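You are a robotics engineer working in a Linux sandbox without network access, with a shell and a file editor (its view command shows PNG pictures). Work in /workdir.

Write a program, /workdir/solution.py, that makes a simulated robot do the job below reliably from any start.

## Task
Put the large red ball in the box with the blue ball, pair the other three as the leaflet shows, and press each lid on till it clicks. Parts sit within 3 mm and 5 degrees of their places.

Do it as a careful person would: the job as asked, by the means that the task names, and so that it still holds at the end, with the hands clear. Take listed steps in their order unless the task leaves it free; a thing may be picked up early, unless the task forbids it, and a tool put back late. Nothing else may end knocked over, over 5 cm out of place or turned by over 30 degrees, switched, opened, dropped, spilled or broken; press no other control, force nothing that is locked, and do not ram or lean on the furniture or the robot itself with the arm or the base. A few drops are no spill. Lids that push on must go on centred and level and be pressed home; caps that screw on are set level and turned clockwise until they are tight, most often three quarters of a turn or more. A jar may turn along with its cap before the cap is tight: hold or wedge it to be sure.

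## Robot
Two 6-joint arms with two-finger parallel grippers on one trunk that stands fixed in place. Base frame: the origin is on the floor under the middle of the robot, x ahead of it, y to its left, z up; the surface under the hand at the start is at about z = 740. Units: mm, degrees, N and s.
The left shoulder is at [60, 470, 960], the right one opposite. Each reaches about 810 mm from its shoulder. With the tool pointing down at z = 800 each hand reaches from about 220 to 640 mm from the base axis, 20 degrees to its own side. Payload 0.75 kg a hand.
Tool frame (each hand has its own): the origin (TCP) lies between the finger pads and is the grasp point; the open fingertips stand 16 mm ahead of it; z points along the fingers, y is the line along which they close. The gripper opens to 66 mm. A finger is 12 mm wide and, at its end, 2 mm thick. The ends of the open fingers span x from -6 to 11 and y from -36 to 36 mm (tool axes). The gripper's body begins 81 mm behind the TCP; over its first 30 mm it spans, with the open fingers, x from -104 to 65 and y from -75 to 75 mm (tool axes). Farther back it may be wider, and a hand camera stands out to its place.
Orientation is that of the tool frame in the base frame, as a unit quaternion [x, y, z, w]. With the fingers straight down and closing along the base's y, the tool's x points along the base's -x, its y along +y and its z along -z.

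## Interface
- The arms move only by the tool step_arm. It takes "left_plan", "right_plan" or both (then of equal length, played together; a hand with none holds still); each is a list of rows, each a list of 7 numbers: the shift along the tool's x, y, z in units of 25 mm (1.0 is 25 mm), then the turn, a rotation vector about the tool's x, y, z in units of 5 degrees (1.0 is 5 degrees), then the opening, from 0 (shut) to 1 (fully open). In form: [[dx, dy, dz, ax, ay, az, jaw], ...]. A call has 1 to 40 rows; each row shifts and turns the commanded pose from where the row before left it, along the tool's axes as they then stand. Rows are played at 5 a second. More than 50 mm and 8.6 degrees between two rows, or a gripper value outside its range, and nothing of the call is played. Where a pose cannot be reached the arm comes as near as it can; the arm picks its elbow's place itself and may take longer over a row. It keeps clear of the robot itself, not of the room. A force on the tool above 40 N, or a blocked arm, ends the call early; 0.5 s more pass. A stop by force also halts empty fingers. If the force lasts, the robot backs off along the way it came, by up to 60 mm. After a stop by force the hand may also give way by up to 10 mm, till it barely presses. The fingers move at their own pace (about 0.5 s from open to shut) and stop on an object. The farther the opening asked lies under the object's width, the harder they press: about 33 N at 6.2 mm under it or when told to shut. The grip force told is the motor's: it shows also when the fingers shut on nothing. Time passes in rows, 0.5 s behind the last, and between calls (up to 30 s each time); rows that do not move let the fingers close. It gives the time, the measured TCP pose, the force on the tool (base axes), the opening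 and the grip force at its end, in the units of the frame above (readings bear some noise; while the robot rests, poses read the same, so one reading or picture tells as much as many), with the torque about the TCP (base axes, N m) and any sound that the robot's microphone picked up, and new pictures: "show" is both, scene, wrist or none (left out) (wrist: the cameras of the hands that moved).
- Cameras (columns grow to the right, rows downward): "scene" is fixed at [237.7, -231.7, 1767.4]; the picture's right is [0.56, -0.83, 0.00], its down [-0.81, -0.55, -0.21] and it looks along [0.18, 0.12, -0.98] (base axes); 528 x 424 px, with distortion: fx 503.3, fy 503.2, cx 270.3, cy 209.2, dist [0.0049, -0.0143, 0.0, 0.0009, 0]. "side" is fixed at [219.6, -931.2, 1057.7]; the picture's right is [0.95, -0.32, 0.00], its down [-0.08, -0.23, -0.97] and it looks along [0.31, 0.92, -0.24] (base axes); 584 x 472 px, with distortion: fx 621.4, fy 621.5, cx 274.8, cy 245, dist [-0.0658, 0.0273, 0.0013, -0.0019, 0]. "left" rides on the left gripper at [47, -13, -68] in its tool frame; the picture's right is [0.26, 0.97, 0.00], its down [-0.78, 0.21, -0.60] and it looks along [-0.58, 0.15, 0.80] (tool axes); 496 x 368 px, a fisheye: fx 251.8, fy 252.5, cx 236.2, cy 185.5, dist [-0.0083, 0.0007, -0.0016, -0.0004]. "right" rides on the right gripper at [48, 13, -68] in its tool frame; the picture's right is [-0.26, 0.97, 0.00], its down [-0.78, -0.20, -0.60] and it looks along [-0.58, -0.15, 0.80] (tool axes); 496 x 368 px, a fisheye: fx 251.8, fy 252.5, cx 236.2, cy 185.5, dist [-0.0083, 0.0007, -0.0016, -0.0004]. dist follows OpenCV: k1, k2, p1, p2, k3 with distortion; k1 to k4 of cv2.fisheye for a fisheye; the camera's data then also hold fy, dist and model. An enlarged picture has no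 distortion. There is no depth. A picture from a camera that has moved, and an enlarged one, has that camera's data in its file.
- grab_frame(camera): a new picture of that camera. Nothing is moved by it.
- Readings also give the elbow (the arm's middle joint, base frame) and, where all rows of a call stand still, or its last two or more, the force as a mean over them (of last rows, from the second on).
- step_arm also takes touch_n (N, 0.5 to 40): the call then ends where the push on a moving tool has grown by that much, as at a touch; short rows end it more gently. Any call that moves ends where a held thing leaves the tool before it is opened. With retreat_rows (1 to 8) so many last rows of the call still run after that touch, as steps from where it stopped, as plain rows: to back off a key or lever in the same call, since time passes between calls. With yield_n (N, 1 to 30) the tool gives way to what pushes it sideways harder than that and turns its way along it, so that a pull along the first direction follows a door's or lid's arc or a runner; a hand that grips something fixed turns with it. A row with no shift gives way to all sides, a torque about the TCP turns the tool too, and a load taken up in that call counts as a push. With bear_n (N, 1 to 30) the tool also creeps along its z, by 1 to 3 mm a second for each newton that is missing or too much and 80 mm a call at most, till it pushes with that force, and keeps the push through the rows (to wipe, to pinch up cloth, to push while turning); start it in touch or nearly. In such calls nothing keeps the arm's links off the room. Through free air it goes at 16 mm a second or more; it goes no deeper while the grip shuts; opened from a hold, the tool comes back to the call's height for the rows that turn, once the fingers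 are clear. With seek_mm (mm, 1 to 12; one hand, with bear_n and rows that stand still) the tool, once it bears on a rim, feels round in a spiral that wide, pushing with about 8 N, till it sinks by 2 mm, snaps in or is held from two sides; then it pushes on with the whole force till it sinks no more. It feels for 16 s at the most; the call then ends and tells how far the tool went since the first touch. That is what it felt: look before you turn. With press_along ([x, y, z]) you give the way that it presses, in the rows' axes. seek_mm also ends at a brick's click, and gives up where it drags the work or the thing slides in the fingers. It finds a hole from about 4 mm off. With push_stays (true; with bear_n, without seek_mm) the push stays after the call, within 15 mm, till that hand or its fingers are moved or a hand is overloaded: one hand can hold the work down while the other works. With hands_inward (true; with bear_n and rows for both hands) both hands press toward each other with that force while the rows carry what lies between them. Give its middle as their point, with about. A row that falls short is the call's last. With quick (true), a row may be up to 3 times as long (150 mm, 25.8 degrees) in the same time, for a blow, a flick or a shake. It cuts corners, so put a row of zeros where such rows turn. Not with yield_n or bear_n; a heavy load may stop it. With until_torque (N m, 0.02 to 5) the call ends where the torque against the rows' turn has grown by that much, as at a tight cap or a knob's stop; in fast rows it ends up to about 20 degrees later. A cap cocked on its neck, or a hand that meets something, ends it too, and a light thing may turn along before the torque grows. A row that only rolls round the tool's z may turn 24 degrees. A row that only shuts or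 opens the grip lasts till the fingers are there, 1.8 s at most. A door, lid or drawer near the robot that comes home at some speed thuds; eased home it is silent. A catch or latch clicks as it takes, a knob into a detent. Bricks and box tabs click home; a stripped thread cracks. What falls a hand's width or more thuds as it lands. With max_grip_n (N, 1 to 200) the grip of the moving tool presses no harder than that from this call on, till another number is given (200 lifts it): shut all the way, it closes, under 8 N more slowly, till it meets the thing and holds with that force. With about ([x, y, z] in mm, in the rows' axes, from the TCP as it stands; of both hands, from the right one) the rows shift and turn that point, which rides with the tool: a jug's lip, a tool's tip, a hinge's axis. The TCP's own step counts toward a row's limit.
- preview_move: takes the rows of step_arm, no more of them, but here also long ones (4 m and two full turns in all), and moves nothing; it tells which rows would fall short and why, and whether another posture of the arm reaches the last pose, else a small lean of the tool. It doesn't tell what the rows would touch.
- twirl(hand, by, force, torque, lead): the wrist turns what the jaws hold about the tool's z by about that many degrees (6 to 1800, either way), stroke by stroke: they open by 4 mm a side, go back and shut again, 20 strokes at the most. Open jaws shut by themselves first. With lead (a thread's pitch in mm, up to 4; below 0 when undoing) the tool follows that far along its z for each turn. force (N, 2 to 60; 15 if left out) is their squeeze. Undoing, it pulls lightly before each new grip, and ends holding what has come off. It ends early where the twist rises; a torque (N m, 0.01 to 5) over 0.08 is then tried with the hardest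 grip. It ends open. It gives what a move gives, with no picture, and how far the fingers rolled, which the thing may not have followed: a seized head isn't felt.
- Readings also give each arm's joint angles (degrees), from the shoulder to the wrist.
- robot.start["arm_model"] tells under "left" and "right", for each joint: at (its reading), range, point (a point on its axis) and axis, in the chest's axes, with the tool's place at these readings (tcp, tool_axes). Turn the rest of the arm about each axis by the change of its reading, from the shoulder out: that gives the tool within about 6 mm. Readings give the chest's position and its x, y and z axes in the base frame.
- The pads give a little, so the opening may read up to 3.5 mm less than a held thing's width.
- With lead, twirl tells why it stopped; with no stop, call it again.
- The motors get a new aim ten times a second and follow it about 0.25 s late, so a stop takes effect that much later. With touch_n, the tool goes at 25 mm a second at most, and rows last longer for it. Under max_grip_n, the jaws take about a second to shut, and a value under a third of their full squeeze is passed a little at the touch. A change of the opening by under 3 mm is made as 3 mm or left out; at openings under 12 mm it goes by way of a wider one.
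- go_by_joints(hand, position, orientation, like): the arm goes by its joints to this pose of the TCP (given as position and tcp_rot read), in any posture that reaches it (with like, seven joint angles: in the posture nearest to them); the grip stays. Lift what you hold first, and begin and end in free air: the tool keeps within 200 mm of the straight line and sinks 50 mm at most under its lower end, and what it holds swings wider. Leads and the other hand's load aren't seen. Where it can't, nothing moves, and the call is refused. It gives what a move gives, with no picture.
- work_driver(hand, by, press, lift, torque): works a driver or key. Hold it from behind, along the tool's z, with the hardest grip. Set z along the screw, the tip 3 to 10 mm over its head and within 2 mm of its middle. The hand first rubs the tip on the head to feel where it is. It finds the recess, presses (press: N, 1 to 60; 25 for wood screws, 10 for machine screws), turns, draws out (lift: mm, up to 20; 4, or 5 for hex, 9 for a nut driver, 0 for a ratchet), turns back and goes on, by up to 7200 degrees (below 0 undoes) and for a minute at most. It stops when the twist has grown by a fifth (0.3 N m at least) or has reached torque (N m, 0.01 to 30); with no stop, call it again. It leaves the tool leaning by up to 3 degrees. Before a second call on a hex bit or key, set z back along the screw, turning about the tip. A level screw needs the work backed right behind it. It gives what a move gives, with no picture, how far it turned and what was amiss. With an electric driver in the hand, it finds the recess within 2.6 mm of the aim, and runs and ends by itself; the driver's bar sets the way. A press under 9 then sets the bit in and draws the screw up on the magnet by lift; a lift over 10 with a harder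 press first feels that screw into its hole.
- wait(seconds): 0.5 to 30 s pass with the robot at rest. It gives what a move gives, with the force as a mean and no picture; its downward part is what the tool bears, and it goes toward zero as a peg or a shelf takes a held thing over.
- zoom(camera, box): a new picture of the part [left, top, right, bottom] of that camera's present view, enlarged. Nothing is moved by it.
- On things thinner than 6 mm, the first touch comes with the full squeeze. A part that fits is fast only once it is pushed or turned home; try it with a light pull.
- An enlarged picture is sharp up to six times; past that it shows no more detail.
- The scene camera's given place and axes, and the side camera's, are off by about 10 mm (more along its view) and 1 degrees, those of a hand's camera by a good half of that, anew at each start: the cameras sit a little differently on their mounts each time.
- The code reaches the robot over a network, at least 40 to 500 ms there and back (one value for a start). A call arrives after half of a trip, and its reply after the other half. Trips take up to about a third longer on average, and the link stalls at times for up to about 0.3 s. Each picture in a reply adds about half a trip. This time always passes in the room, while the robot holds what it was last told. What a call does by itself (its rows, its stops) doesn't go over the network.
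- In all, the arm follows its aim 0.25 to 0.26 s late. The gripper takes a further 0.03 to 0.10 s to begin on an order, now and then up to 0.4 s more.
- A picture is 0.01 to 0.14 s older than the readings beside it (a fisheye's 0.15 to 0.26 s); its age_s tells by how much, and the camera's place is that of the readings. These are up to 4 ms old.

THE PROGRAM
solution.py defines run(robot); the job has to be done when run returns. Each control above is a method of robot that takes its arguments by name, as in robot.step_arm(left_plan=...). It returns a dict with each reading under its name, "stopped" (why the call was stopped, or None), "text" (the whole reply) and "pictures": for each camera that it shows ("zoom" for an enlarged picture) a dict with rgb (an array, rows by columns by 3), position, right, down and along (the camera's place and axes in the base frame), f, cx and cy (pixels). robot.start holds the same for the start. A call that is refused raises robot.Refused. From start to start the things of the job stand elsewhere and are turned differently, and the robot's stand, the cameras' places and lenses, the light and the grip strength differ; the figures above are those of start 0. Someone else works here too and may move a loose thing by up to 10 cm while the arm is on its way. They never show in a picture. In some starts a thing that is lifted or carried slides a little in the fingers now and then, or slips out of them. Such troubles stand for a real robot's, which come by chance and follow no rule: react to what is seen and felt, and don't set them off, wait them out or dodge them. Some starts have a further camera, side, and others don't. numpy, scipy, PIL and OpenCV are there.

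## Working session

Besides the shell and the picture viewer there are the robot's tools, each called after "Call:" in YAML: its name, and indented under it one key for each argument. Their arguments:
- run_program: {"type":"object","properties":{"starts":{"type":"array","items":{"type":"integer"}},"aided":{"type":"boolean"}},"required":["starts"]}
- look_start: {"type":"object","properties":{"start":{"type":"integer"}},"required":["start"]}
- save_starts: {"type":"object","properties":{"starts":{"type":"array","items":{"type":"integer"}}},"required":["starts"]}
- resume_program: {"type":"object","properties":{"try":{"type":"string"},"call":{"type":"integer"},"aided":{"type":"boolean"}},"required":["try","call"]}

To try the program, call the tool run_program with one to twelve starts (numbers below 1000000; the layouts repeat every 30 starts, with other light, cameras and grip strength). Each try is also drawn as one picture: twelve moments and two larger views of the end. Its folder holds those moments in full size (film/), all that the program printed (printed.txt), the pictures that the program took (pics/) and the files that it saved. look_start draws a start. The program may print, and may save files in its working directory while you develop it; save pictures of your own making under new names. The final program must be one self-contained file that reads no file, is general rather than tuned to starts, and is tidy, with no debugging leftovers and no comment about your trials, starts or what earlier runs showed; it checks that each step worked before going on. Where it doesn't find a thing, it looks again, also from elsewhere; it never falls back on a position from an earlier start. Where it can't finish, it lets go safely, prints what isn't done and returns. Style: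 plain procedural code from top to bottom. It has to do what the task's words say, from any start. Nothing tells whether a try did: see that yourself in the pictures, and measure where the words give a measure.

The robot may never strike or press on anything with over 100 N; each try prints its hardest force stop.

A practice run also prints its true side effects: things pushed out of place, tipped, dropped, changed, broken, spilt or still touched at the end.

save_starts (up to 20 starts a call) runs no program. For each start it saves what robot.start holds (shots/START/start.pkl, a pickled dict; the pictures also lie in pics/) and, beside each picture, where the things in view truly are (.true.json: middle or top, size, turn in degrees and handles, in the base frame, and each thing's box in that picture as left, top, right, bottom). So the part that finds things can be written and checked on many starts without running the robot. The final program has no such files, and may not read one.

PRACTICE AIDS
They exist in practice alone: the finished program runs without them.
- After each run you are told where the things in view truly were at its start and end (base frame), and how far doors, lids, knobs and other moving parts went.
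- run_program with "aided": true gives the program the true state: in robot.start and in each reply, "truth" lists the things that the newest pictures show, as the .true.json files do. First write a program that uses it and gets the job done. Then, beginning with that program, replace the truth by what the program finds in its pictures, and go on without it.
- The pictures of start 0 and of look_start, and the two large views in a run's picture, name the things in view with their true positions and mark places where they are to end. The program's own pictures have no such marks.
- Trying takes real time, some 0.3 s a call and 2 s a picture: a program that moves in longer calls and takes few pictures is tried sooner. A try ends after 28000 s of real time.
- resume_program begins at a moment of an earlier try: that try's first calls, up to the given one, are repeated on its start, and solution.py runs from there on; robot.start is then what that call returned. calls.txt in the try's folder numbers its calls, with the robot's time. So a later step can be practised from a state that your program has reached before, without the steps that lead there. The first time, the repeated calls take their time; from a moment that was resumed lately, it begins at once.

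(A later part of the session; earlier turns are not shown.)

```bash
cd /workdir && cat src/p1*.py src/p2*.py src/p3*.py
```

```text
"""Pairs the loose balls with those in the sample boxes and presses the four lids on."""
import cv2
import numpy as np
from scipy.optimize import linear_sum_assignment
from scipy.spatial.transform import Rotation

# The leaflet's steps in their order: (loose ball, the boxed ball that it joins).
PAIRS = (("red", "blue"), ("yellow", "green"), ("white", "orange"), ("pink", "black"))
LOOSE = [loose for loose, _ in PAIRS]
HANDS = ("left", "right")
SIDE = {"left": 1, "right": -1}

# Sizes in mm. Heights on the rack are counted from the table.
TABLE = 740.0
BALL = 11.0
BOX_Y = (120.0, 40.0, -40.0, -120.0)
SEAT_X, SEAT_Z = 16.5, 23.0
SHOULDER_Z, RIM_Z = 22.0, 30.0
LID = np.array([37.0, 24.0, 9.4])
PLATE_X, PLATE = -12.7, np.array([62.2, 165.0, 8.0])
TAB_AT, TAB = ((-2.0, 176.0, 0.0), (-2.0, -176.0, 0.0)), np.array([12.0, 12.0, 6.0])
BOARD = np.array([40.0, 102.0, 6.0])
LEAFLET_HALF, LEAFLET_SLOPE = 205.0, 62.0
UP = np.array([0.0, 0.0, 1.0])

# The arms: widest opening, the frame between the fingertips, and figures for the six joints in degrees.
OPEN = 66.0
TIPS = np.array([[1, 0, 0, 3.3], [0, 1, 0, 0], [0, 0, 1, 16], [0, 0, 0, 1]])
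KINK = np.array([0, 11.25, -11.25, 0, 0, 0])
GIVE = np.array([0.3, 0.22, 0.3, 0.7, 0.7, 0.7])
SAG = np.array([0, -0.14, -0.2, -0.7, -0.7, 0])
DRAG = np.array([0.22, 0.15, 0.15, 0.15, 0.15, 0.4])
DRAG_PER_LOAD = np.array([0, 0.08, 0.09, 0.1, 0.1, 0])
SCATTER = np.array([0.07, 0.13, 0.2, 0.12, 0.2, 0.16])
LEAST_STEP = np.array([0.025, 0.03, 0.06, 0.1, 0.1, 0.2])
AIM_LIMITS = np.array([[-170, -80, 8, -173, 1, -174], [170, 80.8, 160, 173, 125, 174]])
PLAN_LIMITS = np.array([[-150, -50, 14, -115, 8, -169], [150, 80, 150, 115, 118, 169]])
PLAN_EASE = np.array([20, 8, 25, 30, 15, 15])

# Planning: the fingertips' height on their way, and the cost of a pose that is at a limit.
CARRY_Z = TABLE + 62
BALL_OPENING, BALL_DEPTH, LID_OPENING = 33.0, 4.5, 58.0
BALL_LEAVE, LID_LEAVE, LID_CAUGHT = 14.0, 12.5, 7.0
AT_LIMIT, DETOUR = 10.0, 2.5

# Tints under white light, each scaled to its largest channel.
TABLE_TINT = np.array([1.0, 0.915, 0.76])
TINTS = {"red": (1, 0.17, 0.15), "yellow": (1, 0.84, 0.2), "white": (1, 0.99, 0.97), "pink": (1, 0.61, 0.76),
         "blue": (0.17, 0.41, 1), "green": (0.16, 1, 0.4), "orange": (1, 0.5, 0.24), "black": (1, 1, 1)}


# ---------------------------------------------------------------- poses

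def turn(vector):
    return Rotation.from_rotvec(vector, degrees=True).as_matrix()


def turn_of(matrix):
    return Rotation.from_matrix(matrix).as_rotvec(degrees=True)


def about_y(angle):
    c, s = np.cos(np.radians(angle)), np.sin(np.radians(angle))
    return np.array([[c, 0, s], [0, 1, 0], [-s, 0, c]])


def about_z(angle):
    c, s = np.cos(np.radians(angle)), np.sin(np.radians(angle))
    return np.array([[c, -s, 0], [s, c, 0], [0, 0, 1]])


def pose(position, axes=np.eye(3)):
    frame = np.eye(4)
    frame[:3, :3], frame[:3, 3] = axes, position
    return frame


def inverse(frame):
    return pose(-frame[:3, 3] @ frame[:3, :3], frame[:3, :3].T)


def apply(frame, points):
    return np.asarray(points, float) @ frame[:3, :3].T + frame[:3, 3]


def raised(frame, height):
    return pose(height * UP) @ frame


def corners(frame, half_x, half_y):
    return apply(frame, np.array([[-1, -1, 0], [1, -1, 0], [1, 1, 0], [-1, 1, 0]]) * [half_x, half_y, 0])


def nudge(step, centre):
    """The motion that turns by step[3:] about centre and shifts by step[:3]."""
    axes = turn(step[3:])
    return pose(centre - axes @ centre + step[:3], axes)


def gap(frame, other):
    """Shift and turn that lead from other to frame."""
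    return np.r_[frame[:3, 3] - other[:3, 3], turn_of(frame[:3, :3] @ other[:3, :3].T)]


def heading(frame):
    return np.degrees(np.arctan2(frame[1, 0], frame[0, 0]))


def tilt(frame):
    return np.degrees(np.arccos(np.clip(frame[2, 2], -1, 1)))


def unit(vectors):
    return vectors / (np.linalg.norm(vectors, axis=-1, keepdims=True) + 1e-12)


def first(pair):
    return pair[0]


def length(vector):
    return float(np.linalg.norm(vector))


# ---------------------------------------------------------------- cameras

def told_camera(picture):
    axes = np.array([picture["right"], picture["down"], picture["along"]]).T
    return pose(picture["position"], Rotation.from_matrix(axes).as_matrix())


def project(picture, points):
    """Pixels of points that are given in the camera's frame."""
    x, y, z = points[..., 0], points[..., 1], points[..., 2]
    if picture.get("model") == "fisheye":
        k = picture["dist"]
        radius = np.hypot(x, y) + 1e-9
        angle = np.arctan2(radius, z)
        a2 = np.minimum(angle * angle, 2.5)
        scale = angle * (1 + a2 * (k[0] + a2 * (k[1] + a2 * (k[2] + a2 * k[3])))) / radius
        x, y = x * scale, y * scale
    else:
        z = np.maximum(z, 1.0)
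        x, y = x / z, y / z
        if picture.get("dist") is not None:
            k1, k2, p1, p2, k3 = picture["dist"]
            r2 = np.minimum(x * x + y * y, 1.0)
            gain = 1 + r2 * (k1 + r2 * (k2 + r2 * k3))
            x, y = (x * gain + 2 * p1 * x * y + p2 * (r2 + 2 * x * x),
                    y * gain + 2 * p2 * x * y + p1 * (r2 + 2 * y * y))
    return np.stack([picture["cx"] + picture["f"] * x,
                     picture["cy"] + picture.get("fy", picture["f"]) * y], -1)


def rays(picture, pixels):
    """Unit directions in the camera's frame for pixels."""
    focal = np.array([picture["f"], picture.get("fy", picture["f"])])
    pixels = np.asarray(pixels, float)
    flat = (pixels - [picture["cx"], picture["cy"]]) / focal
    for _ in range(6):
        if picture.get("model") == "fisheye":
            angle = np.linalg.norm(flat, axis=-1, keepdims=True)
            ray = np.concatenate([unit(flat) * np.sin(angle), np.cos(angle)], -1)
        else:
            ray = unit(np.concatenate([flat, np.ones_like(flat[..., :1])], -1))
        flat = flat + (pixels - project(picture, 1000 * ray)) / focal
    return ray


def pixels_of(picture, points):
    return project(picture, apply(inverse(picture["camera"]), points))


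def on_level(picture, pixels, height):
    """Where the rays of these pixels meet a level plane."""
    camera = picture["camera"]
    ray = rays(picture, pixels) @ camera[:3, :3].T
    return camera[:3, 3] + ray * ((height - camera[2, 3]) / np.minimum(ray[..., 2:], -1e-3))


def sample(image, pixels):
    """Interpolated values of an image at pixels."""
    flat = np.asarray(pixels, np.float32).reshape(-1, 1, 2)
    parts = [cv2.remap(image, flat[i:i + 30000], None, cv2.INTER_LINEAR, borderMode=cv2.BORDER_REPLICATE)
             for i in range(0, len(flat), 30000)]
    return np.concatenate(parts or [np.zeros(0)]).reshape(np.shape(pixels)[:-1] + image.shape[2:])


def in_view(picture, pixels):
    """Which pixels lie in the picture and are hidden neither by a finger nor by the lens's rim."""
    rows, columns = picture["free"].shape
    u = np.clip(np.rint(pixels[..., 0]), 0, columns - 1).astype(int)
    v = np.clip(np.rint(pixels[..., 1]), 0, rows - 1).astype(int)
    return picture["free"][v, u]


def disc(radius):
    return cv2.getStructuringElement(cv2.MORPH_ELLIPSE, (2 * int(radius) + 1,) * 2)


def prepared(picture, balance=1.0):
    """Adds the layers that edges are sought in: brightness, warmth, and lack of the lids' tinge."""
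    picture = dict(picture)
    rgb = cv2.GaussianBlur(np.asarray(picture["rgb"] * balance, np.float32), (0, 0), 0.6)
    rgb /= np.percentile(rgb.mean(2), 85) + 1e-6
    free = np.zeros(rgb.shape[:2], bool)
    free[3:-3, 3:-3] = True
    if picture.get("model") == "fisheye":
        v, u = np.indices(free.shape)
        free &= np.hypot(u - picture["cx"], v - picture["cy"]) < 1.05 * picture["f"]
    picture.update(colour=rgb, layers=np.dstack([rgb.mean(2), 3 * warmth(rgb), -7 * tinge(rgb)]), free=free,
                   camera=told_camera(picture), balance=balance)
    return picture


def warmth(rgb):
    return (rgb[..., 0] - 0.5 * (rgb[..., 1] + rgb[..., 2])) / (rgb.mean(-1) + 0.1)


def tinge(rgb):
    """The green tinge of the clear lids; tan and grey things have none."""
    return rgb @ np.float32([-0.72, 1.04, -0.32]) / (np.maximum(rgb.mean(-1), 0.5) + 0.1)


# ---------------------------------------------------------------- edge models and their fit

def edge_points(start, end, higher, layer, spacing, weight=1.0):
    """Rows of: point, direction, side on which the layer is higher, layer, weight."""
    start, end = np.array(start, float), np.array(end, float)
    count = max(2, int(length(end - start) / spacing))
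    points = start + np.outer((np.arange(count) + 0.5) / count, end - start)
    return np.c_[points, np.tile(np.r_[unit(end - start), higher, layer, weight], (count, 1))]


def rectangle_points(centre, half_x, half_y, inside, layer, spacing, weight=1.0):
    points = corners(pose(centre), half_x, half_y)
    inward = np.array([[0, 1, 0], [-1, 0, 0], [0, -1, 0], [1, 0, 0]])
    return np.vstack([edge_points(points[i], points[(i + 1) % 4], inside * inward[i], layer, spacing, weight)
                      for i in range(4)])


def hidden_by_block(points, eye, low, high):
    way = eye - points
    way = np.where(np.abs(way) < 1e-9, 1e-9, way)
    a, b = (np.array(low) - points) / way, (np.array(high) - points) / way
    enter, leave = np.minimum(a, b).max(1), np.maximum(a, b).min(1)
    return (enter < leave) & (leave > 0) & (enter < 1)


def hidden_by_ball(points, eye, centre, radius):
    way = unit(eye - points)
    along = ((centre - points) * way).sum(1)
    return (along > 0) & (np.linalg.norm(points + along[:, None] * way - centre, axis=1) < radius)


def rack_edges(eye, lidded=()):
    """The rack's edges that can be seen from eye, all in the rack's frame."""
    parts = [rectangle_points((PLATE_X, 0, PLATE[2]), *PLATE[:2], -1, 1, 6, 0.5),
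             rectangle_points((PLATE_X, 0, 0), *PLATE[:2], -1, 1, 6, 0.3)]
    parts[0] = parts[0][((eye - parts[0][:, :3]) * parts[0][:, 6:9]).sum(1) < 0]
    blocks = [((-74.7, -164.8, 0.1), (49.3, 164.8, 7.8))]
    for box, y in enumerate(BOX_Y):
        parts.append(rectangle_points((-58.1, y, 8.1), 13, 28, 1, 0, 3))
        rim = rectangle_points((0, y, RIM_Z), 33.2, 20.2, 1, 0, 2.5)
        outward = -((eye - rim[:, :3]) * rim[:, 6:9]).sum(1) / (eye[2] - RIM_Z)
        parts.append(rim[(outward > 0.1) | (outward < -0.6)])
        parts.append(rectangle_points((0, y, RIM_Z - 0.2), 29.8, 16.8, -1, 0, 2.5, 0.6))
        if box not in lidded:
            parts.append(rectangle_points((0, y, SHOULDER_Z), 37, 24, 1, 0, 3))
        blocks += [((-41.5, y - 28.5, 8), (41.5, y + 28.5, 15)), ((-36.8, y - 23.8, 8), (36.8, y + 23.8, 21.8)),
                   ((-33.4, y - 20.4, 8), (33.4, y + 20.4, 29.6))]
    edges = np.vstack(parts)
    for low, high in blocks:
        edges = edges[~hidden_by_block(edges[:, :3], eye, low, high)]
    for centre in [np.array([x, y, SEAT_Z]) for x in (-SEAT_X, SEAT_X) for y in BOX_Y]:
        edges = edges[~hidden_by_ball(edges[:, :3], eye, centre, BALL + 0.7)]
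    return edges


def ball_edges(eye):
    """The outline of a ball that lies at the origin."""
    toward = unit(eye)
    across = unit(np.cross(toward, np.eye(3)[np.abs(toward).argmin()]))
    angles = np.linspace(0, 2 * np.pi, 90, endpoint=False)[:, None]
    spoke = np.cos(angles) * across + np.sin(angles) * np.cross(toward, across)
    sine = min(BALL / length(eye), 0.9)
    points = BALL * (sine * toward + np.sqrt(1 - sine * sine) * spoke)
    return np.c_[points, np.cross(toward, spoke), spoke, np.full(90, 3), np.ones(90)]


def lid_edges(eye, layer):
    """The outline of a lid that lies at the origin. Its clear walls do not show at a grazing angle."""
    parts = []
    for axis in range(3):
        along, one, other = np.roll(np.eye(3), axis, 0)
        for a in (one, -one):
            for b in (other, -other):
                middle, half = (a + b) * LID, along * (LID - 1)
                shows = [unit(eye - face * LID) @ face > (0 if face[2] else 0.35) for face in (a, b)]
                if shows[0] != shows[1]:
                    parts.append(edge_points(middle - half, middle + half, a + b, layer, 1.0))
    return np.vstack(parts)


def finger_section(opening, back, side):
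    """Corners of a finger's cross-section, that far back from its tip, in the frame between the tips."""
    inner, outer = opening / 2 + 0.099 * back, opening / 2 + 1.93 + 0.426 * min(back, 58)
    front, rear = 4.9 + 0.202 * back + 0.8 * max(back - 54, 0), -4.9 - 0.361 * back
    return np.array([[front, side * outer, -back], [front, side * inner, -back],
                     [rear, side * inner, -back], [rear, side * outer, -back]])


def finger_edges(opening):
    parts = []
    for side in (-1, 1):
        tip, near, far = (finger_section(opening, back, side) for back in (0, 1, 36))
        parts += [edge_points(near[0], far[0], (0, side, 0), 0, 1.0), edge_points(near[2], far[2], (-1, 0, 0), 0, 1.0),
                  edge_points(tip[1] - [1, 0, 0], tip[2] + [1, 0, 0], (0, 0, 1), 0, 0.6)]
    return np.vstack(parts)


def edge_view(picture, seen, edges):
    """Pixels of edge points, and the normals there that point to the higher side."""
    at, ahead, beside = (project(picture, apply(seen, edges[:, :3] + 0.2 * offset))
                         for offset in (0, edges[:, 3:6], edges[:, 6:9]))
    normal = unit(ahead - at) @ np.array([[0, 1], [-1, 0]])
    return at, normal * np.sign(((beside - at) * normal).sum(1, keepdims=True))


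def edge_slopes(picture, at, normal, layer, reach):
    """How strongly an edge shows along each normal, in half pixels from -reach to reach.

    Layers 0 and 1 have to rise; at a lid's edge (2) the warmth rises as the tinge ends; 3 is any change of colour.
    """
    steps = np.arange(-reach - 1, reach + 1.1, 0.5)
    line = at[:, None] + steps[None, :, None] * normal[:, None]
    along = (normal @ np.array([[0, 1], [-1, 0]]))[:, None]
    taps = 1.7 * np.arange(-3, 4) if layer[0] == 2 else (-1.5, 0, 1.5)
    values = np.mean([sample(picture["colour" if layer[0] == 3 else "layers"], line + k * along) for k in taps], 0)
    if layer[0] == 3:
        light = values ** 2.2 / (2.2 * values.mean(1, keepdims=True) ** 1.2 + 0.05)
        return steps[2:-2], np.linalg.norm(light[:, 4:] - light[:, :-4], axis=2)
    rise = values[:, 4:] - values[:, :-4]
    if layer[0] == 2:
        both = np.maximum(rise[..., 1:].sum(2), 0) * np.maximum(rise[..., 2] - 0.02, 0)
        no_glare = np.clip(2 - rise[..., 0] / 0.1, 0, 1)
        return steps[2:-2], 1.4 * np.sqrt(both) * no_glare
    return steps[2:-2], rise[np.arange(len(at)), :, layer.astype(int)]


def refine_fit(picture, seen, guess, model, centre, spread, reaches):
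    """Pulls the pose of a model in the camera's frame onto the edges in the picture."""
    failed = dict(seen=seen, score=0.0, share=0.0, count=0, doubt=np.diag(spread ** 2))
    for reach in reaches:
        edges = model(inverse(seen)[:3, 3])
< truncated lines 356-417 >
...  reaches = (8, 6, 4, 3, 2.5, 2.5)
    best = refine_fit(picture, guess, guess, model, centre, spread, reaches)
    if best["share"] < enough:
        for start in likely_poses(picture, guess, model, centre, spread, 4):
            fit = refine_fit(picture, start, guess, model, centre, spread, reaches[1:])
            if fit["score"] > best["score"]:
                best = fit
    return best


# ---------------------------------------------------------------- finding things in a picture

def flat_view(picture, frame, half_x, half_y, step):
    """The picture as it falls on the x-y plane of a frame, with the place of each cell."""
    x, y = np.mgrid[-half_x:half_x + 0.01:step, -half_y:half_y + 0.01:step]
    places = apply(frame, np.dstack([x, y, 0 * x]))
    pixels = pixels_of(picture, places)
    return dict(rgb=sample(picture["colour"], pixels), seen=in_view(picture, pixels), places=places, step=step,
                eye=picture["camera"][:3, 3])


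def table_view(picture, height, step, axes=np.eye(3)):
    """A view from above of the whole work area, in which the table has a brightness of 1, no warmth and no tinge."""
    middle = [500, 0, TABLE + height]
    view = flat_view(picture, pose(middle, axes), 340, 560, step)
    steep = unit(view["eye"] - view["places"])[..., 2] > (0.62 if picture.get("model") == "fisheye" else 0.4)
    view["seen"] &= steep & within(view, pose(middle), 341, 561)
    tan = view["rgb"][view["seen"] & (np.abs(warmth(view["rgb"]) - 0.17) < 0.06)]
    tan = tan if len(tan) > 50 else TABLE_TINT[None]
    light = np.percentile(tan.mean(1), 60)
    view["rgb"] /= light
    view["warmth"], view["tinge"] = (kind(view["rgb"]) - np.median(kind(tan / light)) for kind in (warmth, tinge))
    return view


def colour_balance(picture):
    """Gains that give the table, the commonest light colour in the work area, its tint under white light."""
    view = flat_view(prepared(picture), pose([450, 50, TABLE]), 170, 380, 5)
    colours = view["rgb"][view["seen"]]
    colours = colours[colours.mean(1) > 0.6 * np.percentile(colours.mean(1), 85)]
    tints = colours / colours.mean(1, keepdims=True)
    alike = np.linalg.norm(tints[::40, None] - tints[None], axis=2) < 0.03
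    votes = alike.sum(1) * (warmth(tints[::40]) > np.percentile(warmth(tints), 5) + 0.06)
    return TABLE_TINT / np.median(tints[alike[votes.argmax()]], axis=0)


def likeness(rgb, colour):
    """How well colours suit a ball, from 0 to 1."""
    top = rgb.max(-1)
    miss = np.linalg.norm(rgb / (top[..., None] + 1e-6) - np.float32(TINTS[colour]), axis=-1)
    if colour == "white":
        return np.clip(1.8 - miss / 0.11, 0, 1) * np.clip((top - 0.45) / 0.3, 0, 1)
    if colour == "black":
        return np.clip(1.5 - miss / 0.3, 0, 1) * np.clip((0.6 - top) / 0.15, 0, 1)
    return np.clip(1.6 - miss / 0.17, 0, 1) * np.clip(top / 0.2, 0, 1)


def within(view, frame, half_x, half_y):
    local = apply(inverse(frame), view["places"])
    return (np.abs(local[..., 0]) < half_x) & (np.abs(local[..., 1]) < half_y)


def coolness(view):
    """1 where a cell is light and greyer than the table, as paper and the lids are; 0.5 where that can't be told."""
    known = view["seen"] & (view["rgb"].mean(2) > 0.35)
    return np.where(known, np.clip((-view["warmth"] - 0.025) / 0.045, 0, 1), 0.5)


def pattern_scores(view, layer, pattern, size, angles):
    """For each cell, the best agreement of a turned pattern(x, y) with a layer, and the angle of that."""
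    cells = int(size / view["step"])
    x, y = np.mgrid[-cells:cells + 1, -cells:cells + 1] * view["step"]
    scores = []
    for angle in np.radians(angles):
        kernel = pattern(x * np.cos(angle) + y * np.sin(angle), y * np.cos(angle) - x * np.sin(angle))
        kernel = np.where(kernel > 0, kernel / kernel[kernel > 0].sum(), kernel / -kernel[kernel < 0].sum())
        scores.append(cv2.filter2D(np.float32(layer), -1, np.float32(kernel), borderType=cv2.BORDER_CONSTANT))
    return np.max(scores, 0), np.asarray(angles)[np.argmax(scores, 0)]


def peaks(score, apart, count):
    """The cells of the highest scores that lie some cells apart."""
    score, found = np.float32(score).copy(), []
    for _ in range(count):
        cell = np.unravel_index(score.argmax(), score.shape)
        found.append(cell)
        cv2.circle(score, (int(cell[1]), int(cell[0])), int(apart), -9.0, -1)
    return found


def rack_pattern(x, y):
    across = np.abs(y % 80 - 40)
    plate = (np.abs(x + 12.5) < 62) & (np.abs(y) < 165)
    label = (np.abs(x + 58) < 13) & (across < 28)
    wall = (np.abs(x) < 37) & (across < 24) & ((np.abs(x) > 29) | (across > 16))
    return plate * (2.0 * (label | wall) - 1)


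def best_along_row(picture, fit, centre, spread):
    """As the boxes repeat, a fit of the rack may be a box off; this gives the best of it and its neighbours."""
    shifted = [fit["seen"] @ pose([0, way * (BOX_Y[0] - BOX_Y[1]), 0]) for way in (0, -1, 1)]
    fits = [refine_fit(picture, seen, seen, rack_edges, np.array(centre), np.array(spread), (4, 3, 2.5, 2.5))
            for seen in shifted]
    best = max(fits, key=lambda one: one["score"])
    return best if best["score"] > 1.08 * fits[0]["score"] else fit


def find_rack(picture):
    """The rack's frame as this camera's data have it, or None. It is sought where both arms reach."""
    view = table_view(picture, 18, 3.0)
    layer = np.clip(view["rgb"].mean(2), 0.6, 1.5) * view["seen"]
    score, angle = pattern_scores(view, layer, rack_pattern, 185, np.arange(-45, 46, 3))
    centre, spread, fits = (0, 0, 20), (6, 6, 15, 0.8, 0.8, 2), []
    for cell in peaks(score + within(view, pose([450, 0, TABLE]), 150, 200), 12, 4):
        guess = pose([*view["places"][cell][:2], TABLE], about_z(angle[cell]))
        fits.append(fit_model(picture, inverse(picture["camera"]) @ guess, rack_edges, centre, spread, 0.9))
    fit = best_along_row(picture, max(fits, key=lambda one: one["score"]), centre, spread)
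    return picture["camera"] @ fit["seen"] if fit["share"] > 0.45 else None


def leaflet_pattern(x, y):
    paper = (x > 0) & (x < 25) & (np.abs(y) < LEAFLET_HALF)
    return 2.0 * paper - ((np.abs(x) < 25) & (np.abs(y) < LEAFLET_HALF + 40))


def find_leaflet(picture, rack):
    """The middle of the standing leaflet's foot, with x pointing behind it, or None."""
    view = table_view(picture, 0, 3.0)
    behind = apply(inverse(rack), view["places"])[..., 0] > 60
    score, angle = pattern_scores(view, coolness(view) * behind, leaflet_pattern, 250, np.arange(-40, 41, 1.5))
    cell = peaks(score * within(view, rack, 400, 280), 1, 1)[0]
    return pose(view["places"][cell], about_z(angle[cell])) if score[cell] > 0.45 else None


def board_pattern(x, y):
    outside = np.maximum(np.abs(x) - BOARD[0], np.abs(y) - BOARD[1])
    return 2.0 * (outside < 0) - (outside < 10)


def find_board(picture):
    """The frame of the low wooden board that is meant for the loose balls, or None."""
    view = table_view(picture, BOARD[2], 3.0)
    layer = np.clip(view["warmth"] / 0.05 - 0.7, 0, 1) * view["seen"]
    score, angle = pattern_scores(view, layer, board_pattern, 130, np.arange(-45, 46, 3))
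    cell = peaks(score, 1, 1)[0]
    return pose([*view["places"][cell][:2], TABLE], about_z(angle[cell])) if score[cell] > 0.5 else None


def on_leaflet(view, leaflet):
    """Which cells lie behind the leaflet, as the camera sees them."""
    if leaflet is None:
        return np.zeros(view["seen"].shape, bool)
    sheet = inverse(leaflet @ pose([0, 0, 0], about_y(-LEAFLET_SLOPE)))
    local, eye = apply(sheet, view["places"]), apply(sheet, view["eye"])
    crossing = local + (eye - local) * np.minimum(local[..., 2:], 0) / np.minimum(local[..., 2:] - eye[2], -1)
    behind = apply(inverse(leaflet), view["places"])[..., 0]
    return (behind > -3) & (np.abs(crossing[..., 1]) < LEAFLET_HALF + 8 + 0.5 * behind)


def find_boxes(picture, rack):
    """For each colour, the number of the box that it belongs in, from the balls that lie there at the start."""
    patches = [flat_view(picture, rack @ pose([SEAT_X, y, SEAT_Z]), 6, 6, 1.0)["rgb"] for y in BOX_Y]
    suits = np.array([[likeness(patch, boxed).mean() for patch in patches] for _, boxed in PAIRS])
    return {colour: int(box) for pair, box in zip(PAIRS, linear_sum_assignment(-suits)[1]) for colour in pair}


def lid_pattern(x, y):
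    outside = np.maximum(np.abs(x) - LID[0], np.abs(y) - LID[1])
    return 1.0 * (outside < 0) - ((outside > 4) & (outside < 12))


def over_rack(rack, places, margin):
    local = apply(inverse(rack), places)
    return (np.abs(local[..., :2] - [PLATE_X, 0]) < PLATE[:2] + margin).all(-1)


def fit_lid(picture, rack, guess, spread):
    """A lid's frame near the guess, and the share of its outline that was found."""
    behind = on_level(picture, pixels_of(picture, corners(guess, LID[0], LID[1])), TABLE + 8)
    layer = 2 if over_rack(rack, behind, 0).any() else 1
    fit = fit_model(picture, inverse(picture["camera"]) @ guess, lambda eye: lid_edges(eye, layer), (0, 0, 0), spread,
                    0.85)
    return picture["camera"] @ fit["seen"], fit["share"] * (fit["count"] > 70)


def find_lids(picture, rack, leaflet, covered):
    """Frames of the lids that are not pressed on yet: greyer than the table, or greener than the rack."""
    view = table_view(picture, LID[2], 2.0)
    layer = np.where(over_rack(rack, view["places"], 3), np.clip(view["tinge"] / 0.02 - 0.4, 0, 1), coolness(view))
    layer[on_leaflet(view, leaflet)] = 0
    for box in covered:
        top = on_level(picture, pixels_of(picture, apply(rack, [0, BOX_Y[box], RIM_Z])), TABLE + LID[2])
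        layer[within(view, pose(top, rack[:3, :3]), LID[0] + 6, LID[1] + 6)] = 0
    score, angle = pattern_scores(view, layer, lid_pattern, 62, np.arange(-90, 90, 6))
    lids = []
    for cell in peaks(score, 22, 10):
        place, axes = view["places"][cell], about_z(angle[cell])
        if score[cell] > 0.6 and not over_rack(rack, place, 0):
            lid, share = fit_lid(picture, rack, pose(place, axes), (3, 3, 0.5, 0.1, 0.1, 4))
            lids += [lid] * int(score[cell] + 0.3 * share > 0.9)
        elif score[cell] > 0.35 and over_rack(rack, place, 0) and picture["name"] == "scene":
            place = on_level(picture, pixels_of(picture, place), TABLE + RIM_Z + 4)
            lid, share = fit_lid(picture, rack, pose(place, axes), (3, 3, 2, 1, 1, 4))
            lids += [lid] * int(score[cell] + share > 0.9)
    return lids[:len(BOX_Y) - len(covered)]


def find_spots(picture, rack, half_x, half_y, angles, lifted_lid=None):
    """Frames on the bare, even table near the rack with room for a thing of this size, the most central first."""
    view = table_view(picture, 0, 3.0)
    light = cv2.blur(view["rgb"].mean(2), (2, 2))
    bare = view["seen"] & (np.abs(cv2.blur(view["warmth"], (2, 2))) < 0.045)
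    bare &= (np.hypot(*np.gradient(light)) < 0.06) & (light > 0.6)
    if lifted_lid is not None:
        bare |= within(view, lifted_lid, LID[0] + 8, LID[1] + 8) & (view["warmth"] < 0.045)
    bare &= within(view, rack, 232, 300) & ~over_rack(rack, view["places"], 2)
    x, y = np.mgrid[-24:25, -24:25] * view["step"]
    spots = []
    for angle in angles:
        kernel = np.float32((np.abs(np.dstack([x, y, 0 * x]) @ about_z(angle))[..., :2] <= [half_x, half_y]).all(2))
        taken = cv2.filter2D(np.float32(~bare), -1, kernel)
        score = np.where(taken < 1.5, 1000 - np.linalg.norm(view["places"][..., :2] - [rack[0, 3] - 120, 0], axis=2), 0)
        spots += [(-score[cell], pose(view["places"][cell], about_z(angle)))
                  for cell in peaks(score, 8, 20) if score[cell] > 0]
    return [spot for _, spot in sorted(spots, key=first)]


def ball_scores(view, colour, radius):
    """For each cell, how much it looks like the middle of a round thing of that colour, or of any if it is None."""
    cells = int(1.7 * radius / view["step"])
    x, y = np.mgrid[-cells:cells + 1, -cells:cells + 1] * view["step"]
    far, angle = np.hypot(x, y) / radius, np.arctan2(y, x)
    smooth = cv2.GaussianBlur(view["rgb"], (0, 0), 0.7 / view["step"])
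    gx, gy = (np.gradient(smooth, view["step"], axis=axis) for axis in (0, 1))
    power = (gx * gx + gy * gy).sum(2) + 0.02 ** 2
    ring = np.exp(-((far - 1) / 0.1) ** 2)
    ring, core = ring / ring.sum(), (far < 0.8) / (far < 0.8).sum()
    rounded = sum(cv2.filter2D(np.float32(field.sum(2) / power * view["seen"]), -1, np.float32(ring * wave))
                  for field, wave in ((gx * gx - gy * gy, np.cos(2 * angle)), (2 * gx * gy, np.sin(2 * angle))))
    suits = 1 if colour is None else likeness(view["rgb"], colour)
    coloured = cv2.filter2D(np.float32(suits * view["seen"]), -1, np.float32(core))
    return np.maximum(rounded, 0) * coloured


def ball_view(picture):
    """A view of the whole work area that is shortened along a slanting line of sight, so that balls stay round."""
    sight = -UP if picture.get("model") == "fisheye" else picture["camera"][:3, 2]
    level = unit(sight * [1, 1, 0])
    return table_view(picture, BALL + 4, 1.25, np.eye(3) - (1 / sight[2] + 1) * np.outer(level, level))


def ball_candidates(view, colour, rack, leaflet):
    """The likeliest places of a ball."""
    score = ball_scores(view, colour, BALL) * ~on_leaflet(view, leaflet)
    for tab in TAB_AT:
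        score[within(view, rack @ pose(tab), 9, 9)] *= 0.5
    cells = peaks(score, BALL / view["step"], 3)
    return [view["places"][cell] for cell in cells if score[cell] > max(0.1, 0.5 * score[cells[0]])]


def fit_ball(picture, colour, near, reach, depth):
    """How plainly a ball shows, and its middle; it is sought up to reach across the line of sight, depth along it."""
    camera = picture["camera"]
    eye = camera[:3, 3]
    sight = unit(near - eye)
    across = unit(np.cross(camera[:3, 1], sight))
    axes = np.c_[across, np.cross(sight, across), sight]
    view = flat_view(picture, pose(near, axes), reach + 16, reach + 16, 0.6)
    view["rgb"] /= np.clip(np.percentile(view["rgb"].mean(2), 65), 0.5, 1)
    inside = np.linalg.norm(view["places"] - near, axis=2) <= reach
    sizes = []
    for farther in (0, -0.75, 0.75, -1.5, 1.5):
        scale = 1 + farther * depth / length(near - eye)
        score = ball_scores(view, colour, BALL / scale) * inside
        sizes.append((score.max() - 0.02 * abs(farther), scale, score))
    _, scale, score = max(sizes, key=first)
    fits = []
    for cell in peaks(score + inside, 3, 4):
        seen = inverse(camera) @ pose(eye + scale * (view["places"][cell] - eye), axes)
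        fit = refine_fit(picture, seen, seen, ball_edges, np.zeros(3), np.array([2, 2, depth, 0.01, 0.01, 0.01]),
                         (4, 3, 2, 2))
        fits.append((score[cell] * (fit["share"] + 0.1), float(score[cell]), fit))
    _, top, fit = max(fits, key=first)
    return top * (colour is None or fit["share"] > 0.3), (camera @ fit["seen"])[:3, 3]
```

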